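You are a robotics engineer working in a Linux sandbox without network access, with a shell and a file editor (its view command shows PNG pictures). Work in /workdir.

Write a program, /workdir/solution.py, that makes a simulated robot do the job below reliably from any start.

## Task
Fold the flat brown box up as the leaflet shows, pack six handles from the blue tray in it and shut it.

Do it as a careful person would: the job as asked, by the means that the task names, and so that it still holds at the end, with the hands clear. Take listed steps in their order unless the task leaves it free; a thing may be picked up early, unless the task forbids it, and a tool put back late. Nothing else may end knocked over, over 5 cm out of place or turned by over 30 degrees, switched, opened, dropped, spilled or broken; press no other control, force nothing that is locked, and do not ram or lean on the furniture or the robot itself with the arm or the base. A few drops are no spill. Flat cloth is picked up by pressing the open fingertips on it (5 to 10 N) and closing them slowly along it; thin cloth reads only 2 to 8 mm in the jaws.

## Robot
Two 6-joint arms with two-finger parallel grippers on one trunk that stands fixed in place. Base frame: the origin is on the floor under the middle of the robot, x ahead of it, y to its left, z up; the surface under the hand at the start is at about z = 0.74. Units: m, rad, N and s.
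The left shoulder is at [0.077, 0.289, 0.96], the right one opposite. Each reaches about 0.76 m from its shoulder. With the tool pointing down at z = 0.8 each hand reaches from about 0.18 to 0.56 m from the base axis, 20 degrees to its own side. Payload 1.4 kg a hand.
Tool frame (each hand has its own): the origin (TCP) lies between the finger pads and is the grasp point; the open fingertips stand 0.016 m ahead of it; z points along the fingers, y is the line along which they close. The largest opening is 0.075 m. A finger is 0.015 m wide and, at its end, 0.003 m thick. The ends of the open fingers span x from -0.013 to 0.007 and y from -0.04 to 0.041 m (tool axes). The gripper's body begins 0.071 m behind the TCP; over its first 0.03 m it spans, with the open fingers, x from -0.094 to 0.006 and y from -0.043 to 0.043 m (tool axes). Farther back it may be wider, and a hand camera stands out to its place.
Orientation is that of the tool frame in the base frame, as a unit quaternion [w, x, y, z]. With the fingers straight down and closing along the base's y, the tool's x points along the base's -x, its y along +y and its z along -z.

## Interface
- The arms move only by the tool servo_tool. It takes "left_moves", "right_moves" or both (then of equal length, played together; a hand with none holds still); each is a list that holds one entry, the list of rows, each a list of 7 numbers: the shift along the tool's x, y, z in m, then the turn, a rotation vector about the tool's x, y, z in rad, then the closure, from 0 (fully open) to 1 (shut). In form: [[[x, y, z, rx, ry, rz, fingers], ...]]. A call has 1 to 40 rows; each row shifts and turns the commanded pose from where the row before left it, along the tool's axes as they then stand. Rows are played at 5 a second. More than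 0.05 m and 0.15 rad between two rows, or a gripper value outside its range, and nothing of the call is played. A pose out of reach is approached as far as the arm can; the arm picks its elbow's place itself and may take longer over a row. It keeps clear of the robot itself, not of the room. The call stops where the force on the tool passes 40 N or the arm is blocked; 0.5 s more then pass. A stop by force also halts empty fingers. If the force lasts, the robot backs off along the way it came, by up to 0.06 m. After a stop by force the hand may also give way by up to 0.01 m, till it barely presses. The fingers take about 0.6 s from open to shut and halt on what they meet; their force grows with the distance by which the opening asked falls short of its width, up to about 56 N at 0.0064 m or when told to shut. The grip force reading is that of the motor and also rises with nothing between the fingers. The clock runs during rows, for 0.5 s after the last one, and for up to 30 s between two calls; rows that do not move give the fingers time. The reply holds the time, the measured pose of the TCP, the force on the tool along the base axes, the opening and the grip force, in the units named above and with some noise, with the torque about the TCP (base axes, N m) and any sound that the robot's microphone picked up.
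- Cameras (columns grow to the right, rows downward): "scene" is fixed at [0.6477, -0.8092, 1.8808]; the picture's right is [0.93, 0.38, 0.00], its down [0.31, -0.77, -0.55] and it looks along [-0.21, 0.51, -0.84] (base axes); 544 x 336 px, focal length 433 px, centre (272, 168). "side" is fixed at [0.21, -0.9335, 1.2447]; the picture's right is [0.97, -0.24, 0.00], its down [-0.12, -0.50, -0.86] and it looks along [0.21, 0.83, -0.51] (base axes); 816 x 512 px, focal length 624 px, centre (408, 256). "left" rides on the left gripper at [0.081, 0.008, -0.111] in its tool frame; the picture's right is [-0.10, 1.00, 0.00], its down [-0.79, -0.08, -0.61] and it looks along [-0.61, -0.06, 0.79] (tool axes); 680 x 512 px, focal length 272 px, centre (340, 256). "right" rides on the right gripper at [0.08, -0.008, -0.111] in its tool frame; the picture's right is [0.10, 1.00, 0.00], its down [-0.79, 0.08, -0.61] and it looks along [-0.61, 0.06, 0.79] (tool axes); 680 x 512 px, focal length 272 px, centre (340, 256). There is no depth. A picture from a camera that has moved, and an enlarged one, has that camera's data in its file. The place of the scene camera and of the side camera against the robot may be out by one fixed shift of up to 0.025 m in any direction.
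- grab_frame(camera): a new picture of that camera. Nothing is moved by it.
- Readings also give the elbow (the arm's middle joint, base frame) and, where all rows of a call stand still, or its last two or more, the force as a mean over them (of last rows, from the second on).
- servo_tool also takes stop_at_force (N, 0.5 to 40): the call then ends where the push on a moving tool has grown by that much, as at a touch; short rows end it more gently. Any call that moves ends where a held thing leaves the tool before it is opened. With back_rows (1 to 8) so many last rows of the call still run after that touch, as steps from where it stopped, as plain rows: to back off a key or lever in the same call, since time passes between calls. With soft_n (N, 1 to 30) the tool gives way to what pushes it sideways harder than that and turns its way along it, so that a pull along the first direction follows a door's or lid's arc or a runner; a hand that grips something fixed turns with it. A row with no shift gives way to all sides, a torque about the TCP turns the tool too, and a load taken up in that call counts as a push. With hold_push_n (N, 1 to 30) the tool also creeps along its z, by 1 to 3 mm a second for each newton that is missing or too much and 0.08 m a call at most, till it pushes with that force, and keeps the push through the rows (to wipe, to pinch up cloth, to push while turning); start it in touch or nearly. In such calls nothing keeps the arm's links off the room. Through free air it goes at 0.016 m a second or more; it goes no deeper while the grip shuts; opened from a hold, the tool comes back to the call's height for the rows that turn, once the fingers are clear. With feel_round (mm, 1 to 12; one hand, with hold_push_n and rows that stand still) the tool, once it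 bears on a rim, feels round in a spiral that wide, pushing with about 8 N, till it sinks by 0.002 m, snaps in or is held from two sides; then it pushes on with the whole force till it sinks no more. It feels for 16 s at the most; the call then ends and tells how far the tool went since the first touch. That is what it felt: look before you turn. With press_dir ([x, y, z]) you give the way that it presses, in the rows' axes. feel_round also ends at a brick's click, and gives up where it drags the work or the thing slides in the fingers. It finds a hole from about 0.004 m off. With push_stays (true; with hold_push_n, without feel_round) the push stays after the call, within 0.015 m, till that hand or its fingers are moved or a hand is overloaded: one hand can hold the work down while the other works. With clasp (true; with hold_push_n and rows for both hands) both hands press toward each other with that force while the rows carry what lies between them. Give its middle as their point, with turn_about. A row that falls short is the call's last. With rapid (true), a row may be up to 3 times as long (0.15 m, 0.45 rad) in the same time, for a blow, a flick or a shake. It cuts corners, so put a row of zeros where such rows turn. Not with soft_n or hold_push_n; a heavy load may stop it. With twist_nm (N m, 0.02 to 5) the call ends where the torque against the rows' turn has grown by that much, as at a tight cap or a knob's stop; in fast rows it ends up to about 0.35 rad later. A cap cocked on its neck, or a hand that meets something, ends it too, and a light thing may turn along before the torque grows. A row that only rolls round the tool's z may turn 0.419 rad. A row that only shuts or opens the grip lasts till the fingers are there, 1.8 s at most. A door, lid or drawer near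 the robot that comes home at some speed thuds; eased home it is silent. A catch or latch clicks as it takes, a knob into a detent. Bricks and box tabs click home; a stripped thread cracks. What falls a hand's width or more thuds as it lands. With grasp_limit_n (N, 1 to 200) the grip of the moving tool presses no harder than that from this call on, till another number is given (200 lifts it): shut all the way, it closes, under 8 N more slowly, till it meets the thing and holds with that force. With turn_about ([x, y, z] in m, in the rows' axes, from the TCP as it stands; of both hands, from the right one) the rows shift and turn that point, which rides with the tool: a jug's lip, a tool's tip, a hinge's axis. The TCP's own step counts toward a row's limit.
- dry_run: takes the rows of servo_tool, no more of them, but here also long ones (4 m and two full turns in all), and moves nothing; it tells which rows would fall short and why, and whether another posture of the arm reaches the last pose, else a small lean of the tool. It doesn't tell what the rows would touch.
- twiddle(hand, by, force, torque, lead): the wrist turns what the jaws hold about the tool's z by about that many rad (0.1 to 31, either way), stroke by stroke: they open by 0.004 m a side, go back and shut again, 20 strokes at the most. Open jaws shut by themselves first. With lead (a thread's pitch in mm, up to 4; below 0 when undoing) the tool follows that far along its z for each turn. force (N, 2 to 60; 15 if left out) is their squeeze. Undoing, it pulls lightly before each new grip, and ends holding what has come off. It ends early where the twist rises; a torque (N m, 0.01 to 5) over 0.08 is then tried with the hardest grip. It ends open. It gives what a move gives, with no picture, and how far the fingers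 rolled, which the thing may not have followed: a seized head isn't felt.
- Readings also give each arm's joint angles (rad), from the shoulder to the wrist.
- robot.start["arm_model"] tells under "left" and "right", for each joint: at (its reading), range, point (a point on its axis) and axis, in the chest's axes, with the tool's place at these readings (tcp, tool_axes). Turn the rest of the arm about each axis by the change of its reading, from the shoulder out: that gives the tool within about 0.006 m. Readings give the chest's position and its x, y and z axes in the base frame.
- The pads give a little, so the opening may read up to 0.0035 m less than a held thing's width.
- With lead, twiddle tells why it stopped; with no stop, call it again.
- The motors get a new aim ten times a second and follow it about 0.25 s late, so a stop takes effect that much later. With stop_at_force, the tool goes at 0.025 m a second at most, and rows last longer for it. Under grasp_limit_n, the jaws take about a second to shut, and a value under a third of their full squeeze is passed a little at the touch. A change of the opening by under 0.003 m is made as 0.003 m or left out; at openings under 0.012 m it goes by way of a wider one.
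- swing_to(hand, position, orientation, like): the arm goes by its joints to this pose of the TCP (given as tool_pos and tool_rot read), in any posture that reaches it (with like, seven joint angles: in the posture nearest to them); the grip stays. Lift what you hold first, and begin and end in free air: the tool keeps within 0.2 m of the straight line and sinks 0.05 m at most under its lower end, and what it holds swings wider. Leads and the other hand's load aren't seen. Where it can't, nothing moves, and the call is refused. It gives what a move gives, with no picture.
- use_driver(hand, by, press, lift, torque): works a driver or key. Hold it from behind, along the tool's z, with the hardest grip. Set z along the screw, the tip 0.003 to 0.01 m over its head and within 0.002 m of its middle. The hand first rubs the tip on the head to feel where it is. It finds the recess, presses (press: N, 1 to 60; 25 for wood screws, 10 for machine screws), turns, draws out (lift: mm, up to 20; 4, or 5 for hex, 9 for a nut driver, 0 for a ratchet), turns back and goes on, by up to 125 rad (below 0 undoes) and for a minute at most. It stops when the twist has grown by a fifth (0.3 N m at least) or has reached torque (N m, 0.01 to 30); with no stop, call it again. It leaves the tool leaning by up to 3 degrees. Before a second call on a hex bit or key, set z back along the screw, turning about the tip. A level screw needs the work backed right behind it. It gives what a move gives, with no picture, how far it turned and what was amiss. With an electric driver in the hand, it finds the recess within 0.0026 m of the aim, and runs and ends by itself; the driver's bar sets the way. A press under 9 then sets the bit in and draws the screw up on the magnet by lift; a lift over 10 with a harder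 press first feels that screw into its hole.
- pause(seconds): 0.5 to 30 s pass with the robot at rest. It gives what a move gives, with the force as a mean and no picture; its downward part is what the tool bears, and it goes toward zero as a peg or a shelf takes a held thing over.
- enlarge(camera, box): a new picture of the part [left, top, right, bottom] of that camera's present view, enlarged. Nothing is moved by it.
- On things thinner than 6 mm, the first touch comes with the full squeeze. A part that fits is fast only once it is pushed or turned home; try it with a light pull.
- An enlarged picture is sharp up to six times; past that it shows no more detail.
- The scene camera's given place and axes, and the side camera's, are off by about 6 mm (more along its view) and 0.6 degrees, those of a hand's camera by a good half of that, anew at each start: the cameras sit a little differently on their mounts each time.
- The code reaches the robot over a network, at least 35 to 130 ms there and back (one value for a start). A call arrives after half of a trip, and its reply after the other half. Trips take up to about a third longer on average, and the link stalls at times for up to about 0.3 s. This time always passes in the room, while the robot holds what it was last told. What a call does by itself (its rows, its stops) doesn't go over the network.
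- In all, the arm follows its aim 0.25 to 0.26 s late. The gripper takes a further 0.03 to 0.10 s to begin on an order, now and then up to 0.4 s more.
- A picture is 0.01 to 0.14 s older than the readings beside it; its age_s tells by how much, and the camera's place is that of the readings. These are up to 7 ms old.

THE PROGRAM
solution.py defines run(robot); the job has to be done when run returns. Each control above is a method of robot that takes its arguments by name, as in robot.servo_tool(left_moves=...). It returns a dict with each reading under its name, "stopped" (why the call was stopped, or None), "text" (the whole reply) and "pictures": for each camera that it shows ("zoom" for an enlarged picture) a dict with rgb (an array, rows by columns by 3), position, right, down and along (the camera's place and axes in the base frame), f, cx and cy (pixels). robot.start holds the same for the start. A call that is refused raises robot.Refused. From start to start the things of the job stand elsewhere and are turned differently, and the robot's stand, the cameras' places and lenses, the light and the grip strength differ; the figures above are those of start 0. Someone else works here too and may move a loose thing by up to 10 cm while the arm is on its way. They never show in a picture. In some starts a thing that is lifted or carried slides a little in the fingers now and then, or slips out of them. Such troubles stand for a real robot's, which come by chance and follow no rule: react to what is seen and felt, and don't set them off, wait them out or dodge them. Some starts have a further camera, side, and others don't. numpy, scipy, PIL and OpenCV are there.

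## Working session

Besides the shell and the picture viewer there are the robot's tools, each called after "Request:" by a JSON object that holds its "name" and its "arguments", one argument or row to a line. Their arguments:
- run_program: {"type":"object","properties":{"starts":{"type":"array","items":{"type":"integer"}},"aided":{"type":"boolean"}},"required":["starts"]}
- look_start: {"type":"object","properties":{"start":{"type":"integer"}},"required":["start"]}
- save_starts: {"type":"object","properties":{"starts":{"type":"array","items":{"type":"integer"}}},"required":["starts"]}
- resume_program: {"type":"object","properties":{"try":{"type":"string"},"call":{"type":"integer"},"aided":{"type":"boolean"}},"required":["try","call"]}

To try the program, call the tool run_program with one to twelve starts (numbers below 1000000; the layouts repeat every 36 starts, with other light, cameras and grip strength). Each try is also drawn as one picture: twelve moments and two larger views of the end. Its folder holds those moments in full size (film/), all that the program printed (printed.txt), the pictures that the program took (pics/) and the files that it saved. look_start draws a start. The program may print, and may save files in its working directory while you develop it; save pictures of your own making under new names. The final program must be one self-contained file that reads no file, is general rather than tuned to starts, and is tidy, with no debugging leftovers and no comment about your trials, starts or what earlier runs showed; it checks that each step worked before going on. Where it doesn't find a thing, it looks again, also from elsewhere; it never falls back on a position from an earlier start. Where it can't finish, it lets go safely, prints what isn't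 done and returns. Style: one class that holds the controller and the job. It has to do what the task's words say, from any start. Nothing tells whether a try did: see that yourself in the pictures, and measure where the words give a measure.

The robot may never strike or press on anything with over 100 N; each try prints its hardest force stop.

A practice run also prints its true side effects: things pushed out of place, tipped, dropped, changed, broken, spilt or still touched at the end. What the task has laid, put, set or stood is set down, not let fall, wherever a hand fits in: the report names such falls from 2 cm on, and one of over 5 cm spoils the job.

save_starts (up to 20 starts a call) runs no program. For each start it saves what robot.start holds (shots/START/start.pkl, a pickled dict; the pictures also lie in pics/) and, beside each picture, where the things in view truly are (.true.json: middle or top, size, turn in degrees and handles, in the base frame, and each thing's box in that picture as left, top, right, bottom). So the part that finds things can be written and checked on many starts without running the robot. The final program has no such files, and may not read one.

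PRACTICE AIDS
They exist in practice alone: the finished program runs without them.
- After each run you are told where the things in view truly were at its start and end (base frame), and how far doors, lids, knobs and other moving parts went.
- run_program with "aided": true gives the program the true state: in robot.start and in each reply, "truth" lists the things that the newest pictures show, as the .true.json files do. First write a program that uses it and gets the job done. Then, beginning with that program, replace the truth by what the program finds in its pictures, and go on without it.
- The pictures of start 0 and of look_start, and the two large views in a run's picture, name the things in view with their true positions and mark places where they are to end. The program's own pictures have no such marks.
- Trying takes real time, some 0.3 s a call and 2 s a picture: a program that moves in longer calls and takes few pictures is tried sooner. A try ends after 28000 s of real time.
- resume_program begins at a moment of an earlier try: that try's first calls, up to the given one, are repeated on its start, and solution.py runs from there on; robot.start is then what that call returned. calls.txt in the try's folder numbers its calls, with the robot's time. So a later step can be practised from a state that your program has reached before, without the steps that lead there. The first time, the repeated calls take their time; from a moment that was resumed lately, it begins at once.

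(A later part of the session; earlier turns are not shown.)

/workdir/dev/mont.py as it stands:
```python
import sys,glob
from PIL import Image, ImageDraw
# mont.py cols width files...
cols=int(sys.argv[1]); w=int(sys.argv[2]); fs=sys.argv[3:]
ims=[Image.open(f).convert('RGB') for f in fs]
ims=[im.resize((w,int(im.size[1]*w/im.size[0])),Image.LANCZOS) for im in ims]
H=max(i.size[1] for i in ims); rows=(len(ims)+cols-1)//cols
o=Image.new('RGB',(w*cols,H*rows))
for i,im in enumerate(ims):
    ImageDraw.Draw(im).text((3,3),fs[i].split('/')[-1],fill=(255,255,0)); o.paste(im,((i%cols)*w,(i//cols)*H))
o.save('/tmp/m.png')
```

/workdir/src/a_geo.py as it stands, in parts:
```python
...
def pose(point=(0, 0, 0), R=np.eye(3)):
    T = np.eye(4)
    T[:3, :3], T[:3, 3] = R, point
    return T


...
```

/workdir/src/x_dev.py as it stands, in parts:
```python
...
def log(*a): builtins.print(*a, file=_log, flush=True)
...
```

```bash
cd /workdir; for s in 0; do grep -v -E "^-- ck|survey|^st |^pinned|^hold" runs/083_start$s/log.txt | cut -c1-170; done
```

```text
   choose right (0, 1, 0) room 0.57 free 45
off     r #31 nipped [-67 -1 38|-142 -1 36] F 1 -1 -1 gap 75.1 g 0 box 384 -231 0 t0 ns=15
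   choose right (-20, -1, np.float64(-20.0)) room 0.40 free 16 apart 26 share 1.00
   choose left ((0, 84), (0, 23), 180) room 0.22 free 35 apart 26 share 0.91
off     r #56 near side [-99 20 93|-60 20 93] F -1 -0 -0 gap 39.2 g 0 box 385 -232 1 t0 ns=82
   arrange  [ 384. -230.    0.] [ 380. -210.    4.]
   choose right ('near side', 0, 1, 0) room 0.55 free 16
off     r #77 carried [ 381. -211.    4.] [-76 5 74|-106 4 74] F 1 0 -2 gap 30.0 g 0 box 381 -211 5 t0 
   choose right (0, 1, 0) room 0.44 free 47
off     r #86 nipped [65 -1 35|139 -1 32] F -1 0 -0 gap 74.5 g 0 box 380 -211 5 t0 fs=14
   choose right (0, 1, np.float64(20.0)) room 0.54 free 16 apart 18 share 1.00
   choose left ((np.float64(-40.0), 45), (-15, 20), 90) room 0.41 free 7 apart 18 share 1.00
off     r #112 far side [59 -3 94|98 -3 94] F 1 -0 -1 gap 38.9 g 0 box 380 -212 5 t0 fs=81
   choose right (((108.5, 111), 1, 0), 0, 157) room 0.17 free -3 apart 27 share 1.00
   choose left ((-55, 160), (-15, 32), 90) room 0.92 free 20 apart 27 share 1.00
pinch   r #124 far front ear [88 111 21|90 111 21] F -1 0 -0 gap 2.4 g 34 
over    r #127 far front ear [68 41 20|65 42 20] F -1 1 10 gap 3.2 g 35 box 384 -215 6 t0 fs=87 ffe=146
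off     r #133 far front ear [57 59 67|56 84 67] F -1 1 0 gap 25.4 g 0 box 384 -215 6 t0 fs=81 ffe=86
   choose right (((108.5, -111), 1, 12), 0, 157) room 0.34 free 2 apart 56 share 1.00
   choose left ((0, 160), (0, 12), 180) room 0.56 free 18 apart 56 share 1.00
pinch   r #146 far back ear [90 -110 20|88 -110 20] F -4 1 1 gap 2.2 g 56 
over    r #149 far back ear [69 -37 19|71 -36 19] F -1 1 11 gap 2.4 g 35 box 384 -215 6 t0 fs=87 fbe=156
off     r #155 far back ear [45 -83 68|46 -58 68] F 1 0 -1 gap 25.4 g 0 box 384 -215 6 t0 fs=81 fbe=92
   choose right (((-108.5, -111), -1, 0), 0, 157) room 0.63 free 3 apart 46 share 1.00
   choose left ((0, 160), (0, 12), 135) room 0.45 free 28 apart 46 share 1.00
pinch   r #165 near back ear [-92 -111 22|-90 -111 23] F -0 -0 1 gap 2.2 g 34 
over    r #168 near back ear [-72 -37 21|-74 -36 21] F 0 -0 9 gap 2.2 g 35 box 384 -215 6 t0 ns=89 nbe=157
off     r #174 near back ear [-60 -84 70|-61 -59 69] F 0 -0 -1 gap 25.1 g 0 box 384 -215 6 t0 ns=82 nbe=92
   choose right (((-108.5, 111), -1, -12), 0, 157) room 0.55 free 1 apart 31 share 1.00
   choose left ((55, 160), (0, 23), 135) room 0.42 free 24 apart 31 share 1.00
pinch   r #187 near front ear [-88 111 22|-90 111 22] F -1 -0 2 gap 2.2 g 34 
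over    r #190 near front ear [-74 36 22|-72 37 22] F 2 -1 10 gap 2.2 g 35 box 384 -215 6 t0 ns=88 nfe=157
off     r #196 near front ear [-71 61 66|-70 86 66] F -0 1 0 gap 25.1 g 0 box 384 -215 6 t0 ns=82 nfe=92
   choose left (10, 1, -12) room 0.84 free 1 apart 35 share 1.00
   choose right ('far side', 0, 1, 0) room 0.35 free 16 apart 35 share 1.00
off     l #229 [-12 167 108] F -0 -0 -1  box 382 -218 7 t0 front=42
   arrange  [ 385. -215.    6.] [ 410. -140.  -26.]
   choose right ('near side', 0, 1, 0) room 0.54 free 16
off     r #253 carried [ 410. -141.  -26.] [-74 -1 73|-104 -1 73] F -1 -1 -1 gap 30.0 g 0 box 408 -141 -25 t0 
   choose left (10, 1, -12) room 0.32 free 51 apart 31 share 1.00
   choose right ('near side', 22, 1, -20) room 0.66 free 9 apart 31 share 1.00
   NOTE 286 stopped in row 3 (left hand): the held thing left the tool; the commanded pose is now the measured one
   jump [12. -7.  0.]
off     l #313 [-30 58 59|-31 89 59] F -7 2 0 gap 30.5 g 0 box 417 -158 -26 t0 front=90 rim=79 inner=100 fs=89 ns=89 ffe=90 nfe=90
   arrange  [ 419. -158.  -27.] [ 410. -120.  -26.]
   choose right ('far side', 0, -1, 0) room 0.36 free 13
off     r #336 carried [ 410. -121.  -26.] [98 -3 69|68 -3 70] F 0 -2 -0 gap 30.0 g 0 box 407 -122 -25 t0 
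   choose left (10, 1, -12) room 0.42 free 45 apart 20 share 1.00
   choose right ('near side', 22, 1, -20) room 0.78 free 3 apart 20 share 1.00
   NOTE 367 heard: click, click
off     l #371 [-15 60 52|-15 90 52] F 3 -2 -0 gap 30.5 g 0 box 402 -130 -25 t0 
   choose right (0, -1, 0) room 0.46 free 3 apart 104 share 1.00
   choose left ('front', 0, 1, -24) room 0.50 free 40 apart 104 share 1.00
off     l #420 [-3 59 71|-3 88 72] F -1 1 -0 gap 29.7 g 0 box 404 -127 -25 t0 back=91 lid=27
   choose right (((107, -200), -1, 0), 0, 80) room -0.44 free -0 apart 2 share 1.00
   choose left ((-25, 35), (-28, 14), 180) room 0.91 free -8 apart 2 share 1.00
   NOTE 423 left hand out of reach, approached as far as the arm can: row 17 (row 17: the arm would meet the other arm; short by 0.018 m and 0.0 rad)
   lost  out of reach
   NOTE 424 right hand out of reach, approached as far as the arm can: row 1 (row 1: the arm would meet the other arm; short by 0.039 m and 0.052 rad)
   lost  while clearing
   tight  left 1
   choose right (((107, -231), -1, 0), 0, 120) room 0.40 free 4 apart 78 share 1.00
   choose left ((-25, 15), (0, 23), 90) room 0.26 free 11 apart 78 share 1.00
pinch   r #442 far wing [106 -159 126|106 -157 127] F 0 -0 0 gap 2.2 g 35 
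over    r #445 far wing [69 -139 135|67 -140 135] F -1 0 0 gap 2.4 g 35 box 404 -127 -25 t0 back=36 fw=118
off     r #451 far wing [101 -162 170|78 -154 175] F 1 -0 -0 gap 25.1 g 0 box 404 -127 -25 t0 fw=68
   choose right (((107, -200), -1, 30), 10, 151) room 0.19 free -5 apart 31 share 1.00
   choose left ((0, 15), (-15, 20), 180) room 0.31 free 2 apart 31 share 1.00
pinch   r #462 far wing [90 -128 108|88 -128 108] F 0 1 0 gap 2.2 g 34 
over    r #465 far wing [62 -137 104|61 -139 103] F 1 1 -1 gap 2.2 g 35 box 404 -128 -24 t0 back=39 lid=24 fw=150
off     r #471 far wing [95 -126 152|70 -125 152] F -1 -1 0 gap 25.1 g 0 box 404 -128 -24 t0 fw=88
   choose right (((-107, -231), -1, 30), 20, 151) room 0.24 free -4 apart 44 share 1.00
   choose left ((0, 15), (-15, 20), 180) room 0.31 free 2 apart 44 share 1.00
   tight  right 4
pinch   r #482 near wing [-106 -159 127|-107 -161 126] F 0 1 -2 gap 2.4 g 34 
over    r #485 near wing [-58 -160 130|-59 -158 131] F -0 -1 0 gap 2.4 g 34 box 404 -128 -24 t0 back=34 lid=28 flap=-2 nw=149
off     r #491 near wing [-71 -141 177|-97 -141 177] F -1 -1 -0 gap 25.4 g 0 box 404 -128 -24 t0 lid=25 nw=87
   choose right (((0, -284), -1, 78), 0, 100) room 0.11 free 15 apart 13 share 1.00
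   choose left ((-25, -5), (-28, 14), 225) room 0.82 free -3 apart 13 share 0.94
pinch   r #502 flap [-0 -203 162|-0 -201 163] F -0 -1 -0 gap 2.4 g 35 
over    r #505 flap [1 -206 134|1 -205 132] F 0 -2 1 gap 2.4 g 35 box 403 -129 -24 t0 back=18 lid=29 flap=97
off     r #511 flap [-10 -180 207|-10 -157 196] F -0 -0 0 gap 25.4 g 0 box 403 -129 -24 t0 back=32 lid=25 flap=56
   inside
   plan  right [ 0.37   0.071  0.757 -0.297] (35, -39) (0, 12) 12 [0.35  0.025 1.    0.837 0.011 1.   ]
took    r #525 [-111 154 13|-115 180 13] F 0 2 1 gap 25.9 g 22 
put     r #530 [37 -52 14|37 -26 14] F 0 0 2 gap 25.9 g 22 
   inside [ 41. -39.  16.   0.]
   plan  left [ 0.401  0.136  0.757 -0.471] (35, 35) (0, 35) 35 [ 0.684  0.012  1.     0.485 -0.002  1.   ]
took    l #542 [-111 226 14|-110 252 14] F -0 -1 -1 gap 26.2 g 22 
put     l #549 [38 21 13|38 47 13] F -0 1 0 gap 26.2 g 22 
   inside [ 41. -39.  16.   0.] [36. 34. 16.  0.]
   plan  right [ 0.447  0.035  0.757 -0.489] (35, -2) (0, 0) 0 [ 0.202  0.017  1.     0.542 -0.     1.   ]
took    r #561 [-26 177 10|-28 150 10] F -3 -5 0 gap 26.2 g 21 
put     r #567 [34 -16 10|34 10 10] F -4 -3 1 gap 26.2 g 22 
   inside [ 41. -39.  16.   0.] [37. 35. 16. -1.] [31. -3. 16.  1.]
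   plan  left [ 0.478  0.1    0.757 -0.349] (-35, -39) (0, 24) 24 [0.975 0.03  1.    0.307 0.009 1.   ]
took    l #581 [-26 225 12|-28 251 12] F 0 0 0 gap 26.2 g 22 
put     l #588 [-32 -53 12|-32 -27 12] F -0 1 1 gap 26.2 g 21 
   inside [ 41. -39.  16.   0.] [37. 35. 16. -1.] [31. -3. 16.  1.] [-30. -41.  16.  -2.]
   plan  left [ 0.524 -0.001  0.757 -0.367] (-35, 35) (0, 24) 24 [0.269 0.031 1.    0.612 0.01  1.   ]
took    l #599 [58 153 13|56 178 13] F -4 0 1 gap 25.9 g 22 
put     l #606 [-32 22 15|-32 47 15] F 0 0 2 gap 25.9 g 22 
   inside [ 41. -39.  16.   0.] [37. 35. 16. -1.] [31. -3. 16.  1.] [-30. -41.  16.  -2.] [-29.  34.  16.  -1.]
   plan  left [ 0.555  0.064  0.757 -0.541] (-35, -2) (0, 24) 24 [0.314 0.031 1.    0.465 0.014 1.   ]
took    l #618 [57 224 12|60 250 12] F -1 -0 -1 gap 26.2 g 21 
put     l #624 [-33 -15 14|-33 11 14] F 0 -0 1 gap 26.2 g 21 
   inside [ 41. -39.  16.   0.] [37. 35. 16. -1.] [31. -3. 16.  1.] [-30. -41.  16.  -2.] [-29.  34.  16.  -1.] [-30.  -2.  16.  -1.]
   choose right (0, -1, 0) room 0.49 free 8 apart 60 share 1.00
   choose left (0, 1, -12) room 0.44 free 31 apart 60 share 1.00
   NOTE 637 right hand out of reach, approached as far as the arm can: row 1 (row 1: the arm would meet the robot's body; short by 0.014 m and 0.0 rad)
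   lost  out of reach
   choose right (0, -1, 0) room 0.49 free 8 apart 60 share 1.00
   choose left (0, 1, -12) room 0.44 free 31 apart 60 share 1.00
   NOTE 657 right hand out of reach, approached as far as the arm can: row 1 (row 1: the arm would meet the robot's body; short by 0.017 m and 0.0 rad)
   lost  out of reach
   choose right (0, -1, 0) room 0.49 free 8 apart 61 share 1.00
   choose left (0, 1, -12) room 0.45 free 31 apart 61 share 1.00
   NOTE 676 right hand out of reach, approached as far as the arm can: row 1 (row 1: the arm would meet the robot's body; short by 0.017 m and 0.0 rad)
   lost  out of reach
   choose right (0, -1, 0) room 0.49 free 8 apart 60 share 1.00
   choose left (0, 1, -12) room 0.44 free 31 apart 60 share 1.00
   NOTE 696 right hand out of reach, approached as far as the arm can: row 1 (row 1: the arm would meet the robot's body; short by 0.017 m and 0.0 rad)
   lost  out of reach
   choose right (0, -1, 0) room 0.49 free 8 apart 61 share 1.00
   choose left (0, 1, -12) room 0.45 free 31 apart 61 share 1.00
   NOTE 714 right hand out of reach, approached as far as the arm can: row 1 (row 1: the arm would meet the robot's body; short by 0.015 m and 0.0 rad)
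   lost  out of reach
UNFINISHED the lid is not shut
```

```bash
cd /workdir; cat > dev/t.sh <<'EOF'
#!/bin/bash
# t.sh run start [from-call] : the log without the routine lines
f=$(ls -d /workdir/runs/$1*_start$2 | tail -1)/log.txt
awk -v n=${3:-0} '{ if (match($0, /#[0-9]+/)) c=substr($0,RSTART+1,RLENGTH-1)+0; if (c>=n) print }' $f | grep -v -E "^-- ck|survey|^st |^pinned|^hold|^pinch|^over|^took|^put|plan |${4:-choose}" | sed -E 's/np.float64//g; s/out of reach, approached as far as the arm can: row [0-9]+//; s/; the commanded pose.*//; s/\[[-0-9 |]+\] F [-0-9]+ [-0-9]+ [-0-9]+ (gap [0-9.]+ g [0-9]+)? ?//' | cut -c1-${W:-150}
EOF
bash dev/t.sh 083 3; echo; bash dev/t.sh 083 5; echo;  bash dev/t.sh 083 19
```

```text
off     r #31 nipped box 418 -295 0 t0 ns=15
off     r #56 near side box 426 -292 4 t0 ns=82
   arrange  [ 425. -291.    4.] [ 390. -260.    4.]
off     r #79 carried [ 387. -260.    4.] box 387 -260 4 t0 
off     r #88 nipped box 384 -261 5 t0 fs=12
off     r #113 far side box 381 -264 2 t0 fs=82
   jump [ 9. -4.  4.]
off     r #132 far front ear box 390 -268 6 t0 fs=82 ffe=84
off     r #150 far front ear box 389 -268 6 t0 fs=82 ffe=92
off     r #170 far back ear box 389 -268 6 t0 fs=82 fbe=85
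off     r #192 near back ear box 390 -268 7 t0 ns=82 nbe=92
off     r #213 near front ear box 390 -267 7 t0 ns=82 nfe=92
off     l #247 box 389 -270 7 t0 front=42
   arrange  [ 391. -269.    7.] [ 380. -200.  -22.]
off     r #270 carried [ 381. -201.  -22.] box 379 -202 -22 t0 
   NOTE 311 heard: click, click
off     l #315 box 377 -206 -22 t0 front=90 rim=81 inner=98 fs=89 ns=89 ffe=90 nfe=90
   arrange  [ 378. -207.  -23.] [ 390. -160.  -26.]
off     r #338 carried [ 390. -159.  -26.] box 389 -160 -26 t0 
off     l #376 box 393 -158 -25 t0 rim=83 inner=96 back=90 lid=23
   NOTE 378 right hand  (row 16: joint 4 at its end (1 is at the shoulder); short by 0.019 m and 0.07 rad)
   lost  out of reach
off     r #405 far wing box 394 -159 -25 t0 fw=68
off     r #427 far wing box 393 -158 -25 t0 fw=88
off     r #447 near wing box 394 -159 -25 t0 back=35 flap=-11 nw=50
off     r #469 near wing box 394 -160 -24 t0 nw=88
off     r #491 flap box 393 -161 -24 t0 back=31 lid=22 flap=56
   inside
   inside [ 37. -37.  16.   0.]
   inside [ 37. -37.  16.   1.] [35. 34. 16.  1.]
   inside [ 37. -37.  16.   1.] [36. 34. 16.  1.] [33. -2. 16.  1.]
   inside [ 37. -37.  16.   0.] [36. 34. 16.  0.] [33. -2. 16.  0.] [-31. -40.  16.  -1.]
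   inside [ 37. -37.  16.   0.] [36. 34. 16.  0.] [33. -2. 16.  0.] [-31. -40.  16.  -1.] [-32.  36.  16.   0.]
   inside [ 37. -37.  16.   0.] [36. 34. 16.  0.] [33. -2. 16.  0.] [-31. -40.  16.  -1.] [-32.  36.  16.   0.] [-30.  -3.  16.   0.]
   jump [ 8. 13.  3.]
   jump [ 9. 22.  2.]
off     r #683 box 423 -120 -15 t0 rim=86 inner=93 back=66 lid=46 flap=-3 fbe=90
   tight  left -33
   NOTE 686 left hand  (row 15: the arm would meet the other arm; short by 0.01 m and 0.017 rad)
   lost  out of reach
   tight  right 2
   NOTE 707 right hand  (row 12: joint 4 at its end (1 is at the shoulder); short by 0.005 m and 0.14 rad)
   lost  out of reach
   NOTE 709 left hand  (row 2: the arm would meet the other arm; short by 0.036 m and 0.0 rad)
   lost  while clearing
   NOTE 711 left hand  (row 2: the arm would meet the other arm; short by 0.036 m and 0.0 rad)
   lost  while clearing
   NOTE 740 right hand  (row 9: the arm would meet the other arm; short by 0.002 m and 0.07 rad)
   lost  out of reach
   NOTE 741 left hand  (row 1: the arm would meet the other arm; short by 0.031 m and 0.087 rad)
   lost  while clearing
   NOTE 742 left hand  (row 1: the arm would meet the other arm; short by 0.031 m and 0.087 rad)
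   lost  while clearing
off     r #780 flap box 421 -76 -13 t0 back=17 lid=30 flap=55
off     r #840 box 422 -69 -12 t0 back=87 lid=92 flap=87 fbe=90 nbe=90
END box 422 -69 -12 t0 

off     r #32 nipped box 429 -170 0 t0 ns=15
off     r #58 near side box 429 -170 0 t0 ns=82
   arrange  [ 428. -169.    0.] [ 390. -190.    4.]
off     r #80 carried [ 390. -190.    4.] box 390 -190 4 t0 
off     r #89 nipped box 390 -190 4 t0 fs=14
off     r #116 far side box 389 -190 4 t0 fs=81
off     r #135 far front ear box 392 -194 4 t0 fs=81 ffe=87
off     r #158 far back ear box 392 -194 4 t0 fs=81 fbe=91
off     r #180 near back ear box 392 -194 4 t0 ns=83 nbe=92
off     r #202 near front ear box 392 -194 4 t0 ns=83 nfe=92
off     l #235 box 391 -198 3 t0 front=42
   arrange  [ 392. -196.    4.] [ 410. -110.  -26.]
off     r #258 carried [ 410. -111.  -26.] box 411 -111 -26 t0 
   NOTE 298 heard: click, click
off     l #302 box 412 -123 -27 t0 front=90 rim=80 inner=99 fs=89 ns=89 ffe=90 nfe=90
off     l #351 box 416 -117 -27 t0 back=13 lid=129
   jump [ 12. -75. -23.]
   lost  
   arrange  [ 428. -197.  -52.] [ 410. -110.  -26.]
off     r #391 carried [ 412. -110.  -27.] box 412 -111 -27 t0 back=1 lid=44
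   BAD LOOK 0.3384129310110248
off     l #430 box 416 -106 -27 t0 rim=83 inner=96 back=11 lid=130
   jump [ 10. -56. -19.]
   lost  
UNFINISHED the back wall is not raised

off     r #30 nipped box 409 -238 22 t0 ns=14
   BAD LOOK 0.23192451330723815
off     r #55 near side box 415 -236 25 t0 ns=81
   arrange  [ 414. -236.   25.] [ 390. -190.    4.]
off     r #77 carried [ 389. -190.    4.] box 390 -190 4 t0 
off     r #85 nipped box 390 -190 4 t0 fs=10
off     r #110 far side box 389 -190 3 t0 fs=83
   jump [11. -4.  5.]
off     r #130 far front ear box 401 -195 8 t0 fs=82 ffe=83
   arrange  [ 400. -195.    8.] [ 390. -190.    4.]
off     r #152 carried [ 389. -192.    4.] box 390 -191 4 t0 
off     r #172 far front ear box 390 -191 4 t0 fs=83 ffe=92
off     r #194 far back ear box 390 -191 4 t0 fs=82 fbe=91
off     r #214 near back ear box 390 -191 4 t0 ns=81 nbe=92
off     r #235 near front ear box 387 -190 3 t0 ns=82 nfe=92
off     l #271 box 385 -192 3 t0 front=42
   arrange  [ 386. -193.    4.] [ 410. -110.  -26.]
off     r #294 carried [ 411. -111.  -25.] box 411 -110 -26 t0 
   NOTE 334 heard: click, click
off     l #338 box 414 -120 -26 t0 front=90 rim=80 inner=99 fs=89 ns=89 ffe=90 nfe=90
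off     l #385 box 417 -114 -26 t0 back=90 lid=26
   NOTE 388 left hand  (row 20: the arm would meet the other arm; short by 0.015 m and 0.0 rad)
   lost  out of reach
   NOTE 389 left hand  (row 1: the arm would meet the other arm; short by 0.007 m and 0.0 rad)
off     r #416 far wing box 417 -114 -25 t0 back=38 lid=25 flap=-1 fw=74
off     r #438 far wing box 417 -114 -25 t0 lid=22 fw=88
off     r #459 near wing box 416 -115 -25 t0 nw=87
off     r #479 flap box 416 -115 -25 t0 back=36 flap=56
   inside
   inside [ 38. -37.  16.   1.]
   inside [ 38. -39.  16.   1.] [32. 35. 16. -1.]
   inside [ 39. -40.  16.   5.] [32. 35. 16. -1.] [33. -3. 16.  1.]
   inside [ 39. -40.  16.   5.] [32. 35. 16. -1.] [33. -3. 16.  1.] [-32. -39.  16.  -1.]
   inside [ 39. -40.  16.   5.] [32. 35. 16. -1.] [33. -3. 16.  1.] [-32. -40.  16.  -1.] [-36.  34.  16.   0.]
   jump [-44. -67.   5.]
Traceback (most recent call last):
  File "solution.py", line 1557, in run
    try: f(robot)
         ~^^^^^^^
  File "solution.py", line 1595, in run
    d.fold(); d.pack(); d.shut(); d.clear(); d.wait(5); d.see(); log('END', d.truth())
              ~~~~~~^^
  File "solution.py", line 1438, in pack
    hand = self.pack_handle(astray[0] if astray else loose.pop(0), slot)
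  File "solution.py", line 1420, in pack_handle
    self.look(hand)
    ~~~~~~~~~^^^^^^
  File "solution.py", line 1569, in look
    if far > 0.03: raise Lost
                   ^^^^^^^^^^
<run_path>.Lost
```

```bash
cd /workdir; grep -A12 "#3[0-9][0-9]" runs/083_start5/log.txt | sed -n '/#302/,/jump/p' | cut -c1-170 | head -20; echo; sed -n '/#62[0-9]/,/NOTE 637/p' runs/083_start0/log.txt | tail -4 | cut -c1-170; sed -n '632,638p' runs/083_start0/calls.txt; echo; sed -n '/#63[0-9]/,/#683/p' runs/083_start3/log.txt | cut -c1-150; ls runs/083_start3/pics/*.png | xargs -n1 basename | tr '\n' ' '
```

```text
off     l #302 [-22 60 52|-23 90 52] F 0 -0 -1 gap 30.4 g 0 box 412 -123 -27 t0 front=90 rim=80 inner=99 fs=89 ns=89 ffe=90 nfe=90
-- ck 302 real 708
   survey  0.23
   choose right (0, -1, -12) room 0.39 free 5 apart 105 share 1.00
   choose left ('front', 0, 1, -24) room 0.51 free 39 apart 105 share 0.98
hold    l #320 [-1 72 21|-1 81 21] F 4 -1 -0 gap 8.8 g 49 
st      r #328 [-3 -290 4] F 1 -2 -1  
st      r #338 [1 -130 38] F 1 -4 0  
st      r #345 [-1 -82 39] F -3 -8 4  
off     l #351 [-2 55 72|-2 85 73] F -1 -1 -1 gap 29.6 g 0 box 416 -117 -27 t0 back=13 lid=129
-- ck 351 real 828
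   survey  0.23
   choose right (0, -1, -12) room 0.42 free 6 apart 101 share 1.00
   choose left ('front', 0, 1, -24) room 0.50 free 1 apart 101 share 0.98
   jump [ 12. -75. -23.]

   choose right (0, -1, 0) room 0.49 free 8 apart 60 share 1.00
   choose left (0, 1, -12) room 0.44 free 31 apart 60 share 1.00
pinned  l #635 [-2 74 48] F -2 1 14  
   NOTE 637 right hand out of reach, approached as far as the arm can: row 1 (row 1: the arm would meet the robot's body; short by 0.014 m and 0.0 rad)
632 1227.7 s servo_tool
633 1228.7 s servo_tool
634 1230.9 s servo_tool
635 1232.1 s servo_tool
636 1239.1 s servo_tool
637 1240.0 s servo_tool
638 1240.8 s servo_tool

st      r #630 [-2 -81 36|-1 -33 78] F -0 -4 1 gap 63.2 g 0 
st      r #632 91 50 [-7 -90 36|-5 -42 78] F -1 -2 1 gap 63.2 g 0 
   jump [ 8. 13.  3.]
st      r #635 91 53 [-7 -92 40|-5 -40 76] F -0 -2 0 gap 63.2 g 0 
st      r #638 92 57 [-7 -79 38|-5 -28 74] F -1 -2 1 gap 63.2 g 0 
st      r #641 92 55 [-6 -78 39|-5 -26 75] F -2 -1 1 gap 63.2 g 0 
-- ck 643 real 1714
st      l #646 [2 81 130] F 2 4 -0  
st      l #648 57 58 1 [-3 58 122] F 0 1 0  
st      l #650 57 71 1 [-8 52 118] F -1 1 -0  
st      l #652 57 84 5 [-9 48 112] F -1 1 0  
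st      l #654 57 97 7 [-10 44 109] F 0 1 0  
st      l #656 57 106 6 [-12 43 107] F -2 1 0  
st      l #658 57 109 6 [-12 43 106] F -2 1 -1  
st      l #660 60 108 6 [-11 44 102] F -0 2 0  
st      l #662 64 107 7 [-11 48 94] F -1 3 1  
st      l #664 67 106 9 [-10 52 87] F -0 4 0  
st      l #666 71 104 9 [-10 56 80] F -1 4 -1  
st      l #668 74 103 10 [-9 58 70] F -1 4 -0  
st      l #670 79 102 12 [-8 61 65] F -1 4 -0  
st      l #672 80 101 13 [-8 64 63] F -0 3 -1  
-- ck 672 real 1784
st      r #676 [4 -69 48|4 -13 71] F -0 -1 8 gap 60.4 g 1 
st      r #677 [4 -65 47|4 -11 66] F -1 -0 8 gap 57.6 g 1 
st      r #678 [4 -64 46|4 -9 62] F -1 -0 10 gap 57.6 g 1 
st      r #679 [4 -65 47|4 -9 63] F 0 -2 11 gap 57.6 g 1 
-- ck 679 real 1800
st      r #680 [5 -68 55|5 -13 71] F 4 1 0 gap 57.6 g 0 
   jump [ 9. 22.  2.]
off     r #683 [1 -94 193|3 -38 208] F 1 -0 -0 gap 57.6 g 0 box 423 -120 -15 t0 rim=86 inner=93 back=66 lid=46 flap=-3 fbe=90
000_left.png 000_right.png 000_scene.png 000_side.png 003_right.png 006_right.png 009_right.png 013_left.png 015_left.png 019_right.png 021_right.png 024_right.png 026_left.png 030_right.png 039_right.png 048_right.png 054_right.png 071_right.png 074_right.png 076_right.png 078_right.png 081_left.png 085_right.png 098_right.png 101_right.png 109_right.png 117_right.png 122_right.png 137_right.png 144_right.png 153_zoom.png 159_right.png 166_right.png 173_zoom.png 180_right.png 188_right.png 196_zoom.png 202_right.png 210_right.png 220_zoom.png 227_right.png 236_right.png 243_zoom.png 250_right.png 252_right.png 254_right.png 256_right.png 258_left.png 262_right.png 268_left.png 286_left.png 289_right.png 291_right.png 293_right.png 295_left.png 299_right.png 310_right.png 312_right.png 318_left.png 357_left.png 360_right.png 362_right.png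 364_right.png 366_left.png 370_right.png 381_right.png 383_right.png 385_left.png 419_left.png 420_scene.png 425_scene.png 427_right.png 435_right.png 436_scene.png 443_zoom.png 449_right.png 457_right.png 458_scene.png 466_zoom.png 472_right.png 480_right.png 481_scene.png 487_zoom.png 493_right.png 503_right.png 504_scene.png 510_zoom.png 516_right.png 525_right.png 526_scene.png 533_zoom.png 539_right.png 542_left.png 543_left.png 545_left.png 546_left.png 550_right.png 558_right.png 564_right.png 565_right.png 567_right.png 575_right.png 582_right.png 583_right.png 586_right.png 595_right.png 601_right.png 602_right.png 605_left.png 614_left.png 622_left.png 623_left.png 625_left.png 633_left.png 640_left.png 641_left.png 643_left.png 653_left.png 662_left.png 663_left.png 665_left.png 684_left.png 687_left.png 690_left.png 693_left.png 735_right.png 736_scene.png 743_scene.png 745_right.png 753_right.png 754_scene.png 769_scene.png 771_right.png 773_right.png 775_right.png 777_right.png 779_left.png 788_right.png 789_scene.png 800_scene.png 802_right.png 804_right.png 806_right.png 808_right.png 810_left.png 819_right.png 820_scene.png 827_zoom.png 833_right.png 836_left.png 855_left.png 858_left.png 893_right.png 894_scene.png 900_zoom.png 
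```

```bash
cd /workdir; python3 dev/mont.py 4 480 runs/083_start3/pics/{419_left,420_scene,443_zoom,472_right,684_left,687_left,693_left,735_right}.png $(ls runs/083_start5/pics/*_left.png | tail -3) $(ls runs/083_start19/pics/*_left.png | tail -1)
```

```text
(no output)
```

View /tmp/m.png

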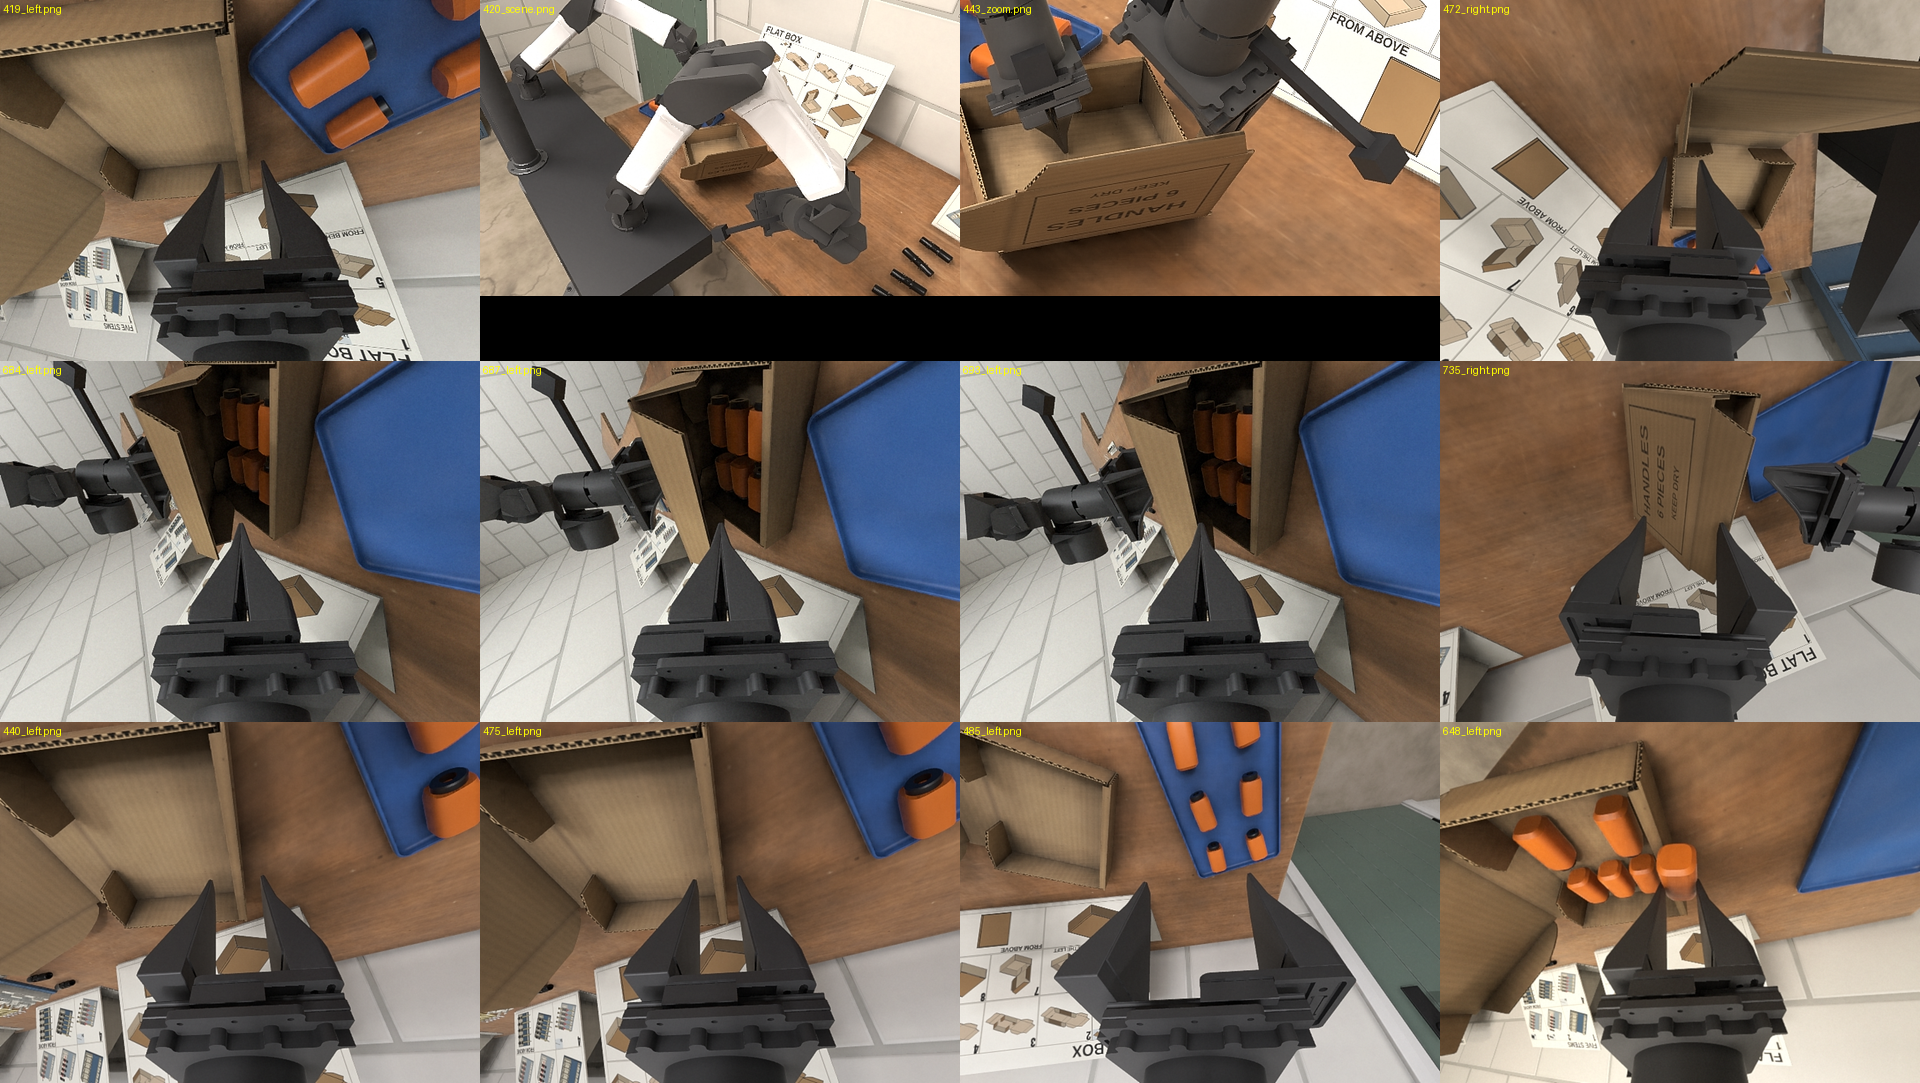

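```bash
cd /workdir; cat > dev/ds.py <<'EOF'
import sys, os, glob, pickle, numpy as np, cv2
os.environ['OMP_NUM_THREADS']='1'
def lib(*more):
    src=''.join(open('/workdir/src/'+f).read() for f in ('a_geo.py','b_vis.py','c_ctl.py','d_job.py')+more)
    g={'__name__':'sol'}; exec(compile(src,'sol','exec'),g); return g
TN = {'front wall':'front','wall top':'rim','inner wall':'inner','back wall':'back','lid':'lid','lid flap':'flap','left side':'far side','right side':'near side','left front ear':'far front ear','right front ear':'near front ear','left back ear':'far back ear','right back ear':'near back ear','left lid wing':'far wing','right lid wing':'near wing'}
def load(p, G):
    d=pickle.load(open(p,'rb')); d['path']=p
    d['pic']=dict(d['picture'], rgb=cv2.imdecode(d['png'],1))
    d['true']={n: d['things'].get('B '+k,{}).get('now',0.) for k,n in TN.items()}
    d['isfresh']={n: 'B '+k in d['fresh'] for k,n in TN.items()}
    b=d['things']['B']; d['place']=np.array([b['centre'][0],b['centre'][1],np.radians(b['yaw']%360-180)])
    s=G['BoxPacker'].__new__(G['BoxPacker']); s.reading=d['reading']; s.mount=d['mount']; s.state=d['state'].copy(); s.cover=d['cover'].copy(); s.angles=dict(d['angles'])
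    s.local={h:np.zeros(6) for h in ('left','right')}; d['s']=s
    return d
def files(pat='08[3-9]*'): return sorted(glob.glob('/workdir/runs/%s/look_*.pkl'%pat))
def mont(tiles, cols, w=480, out='/tmp/m.png'):
    ts=[cv2.resize(t if t.ndim==3 else cv2.cvtColor(t,cv2.COLOR_GRAY2RGB),(w,int(w*t.shape[0]/t.shape[1])),interpolation=cv2.INTER_AREA) for t in tiles]
    while len(ts)%cols: ts.append(np.zeros_like(ts[0]))
    cv2.imwrite(out,np.vstack([np.hstack(ts[i:i+cols]) for i in range(0,len(ts),cols)])[...,::-1])
EOF
cat > dev/v1.py <<'EOF'
from ds import *
G=lib(); rng=np.random.default_rng(int(sys.argv[1])); T=[]
for run in ('083_start0','083_start3','083_start5','083_start19','072_start1','077_start11'):
    F=files(run)
    for p in [F[i] for i in rng.choice(len(F),1)]:
        d=load(p,G); v=G['prepare'](d['pic'])
        h=cv2.GaussianBlur(v['hue'],(0,0),1.5)
        im=cv2.applyColorMap(np.uint8(np.clip((h+0.15)/0.4*255,0,255)),cv2.COLORMAP_JET)[...,::-1].copy(); im[~v['brown']]=0
        a=d['pic']['rgb'].copy(); cv2.putText(a,p[14:],(5,20),0,0.7,(255,255,0),2); T+=[a,im]
mont(T,4)
EOF
cd dev; python3 v1.py 1
```

```text
(no output)
```

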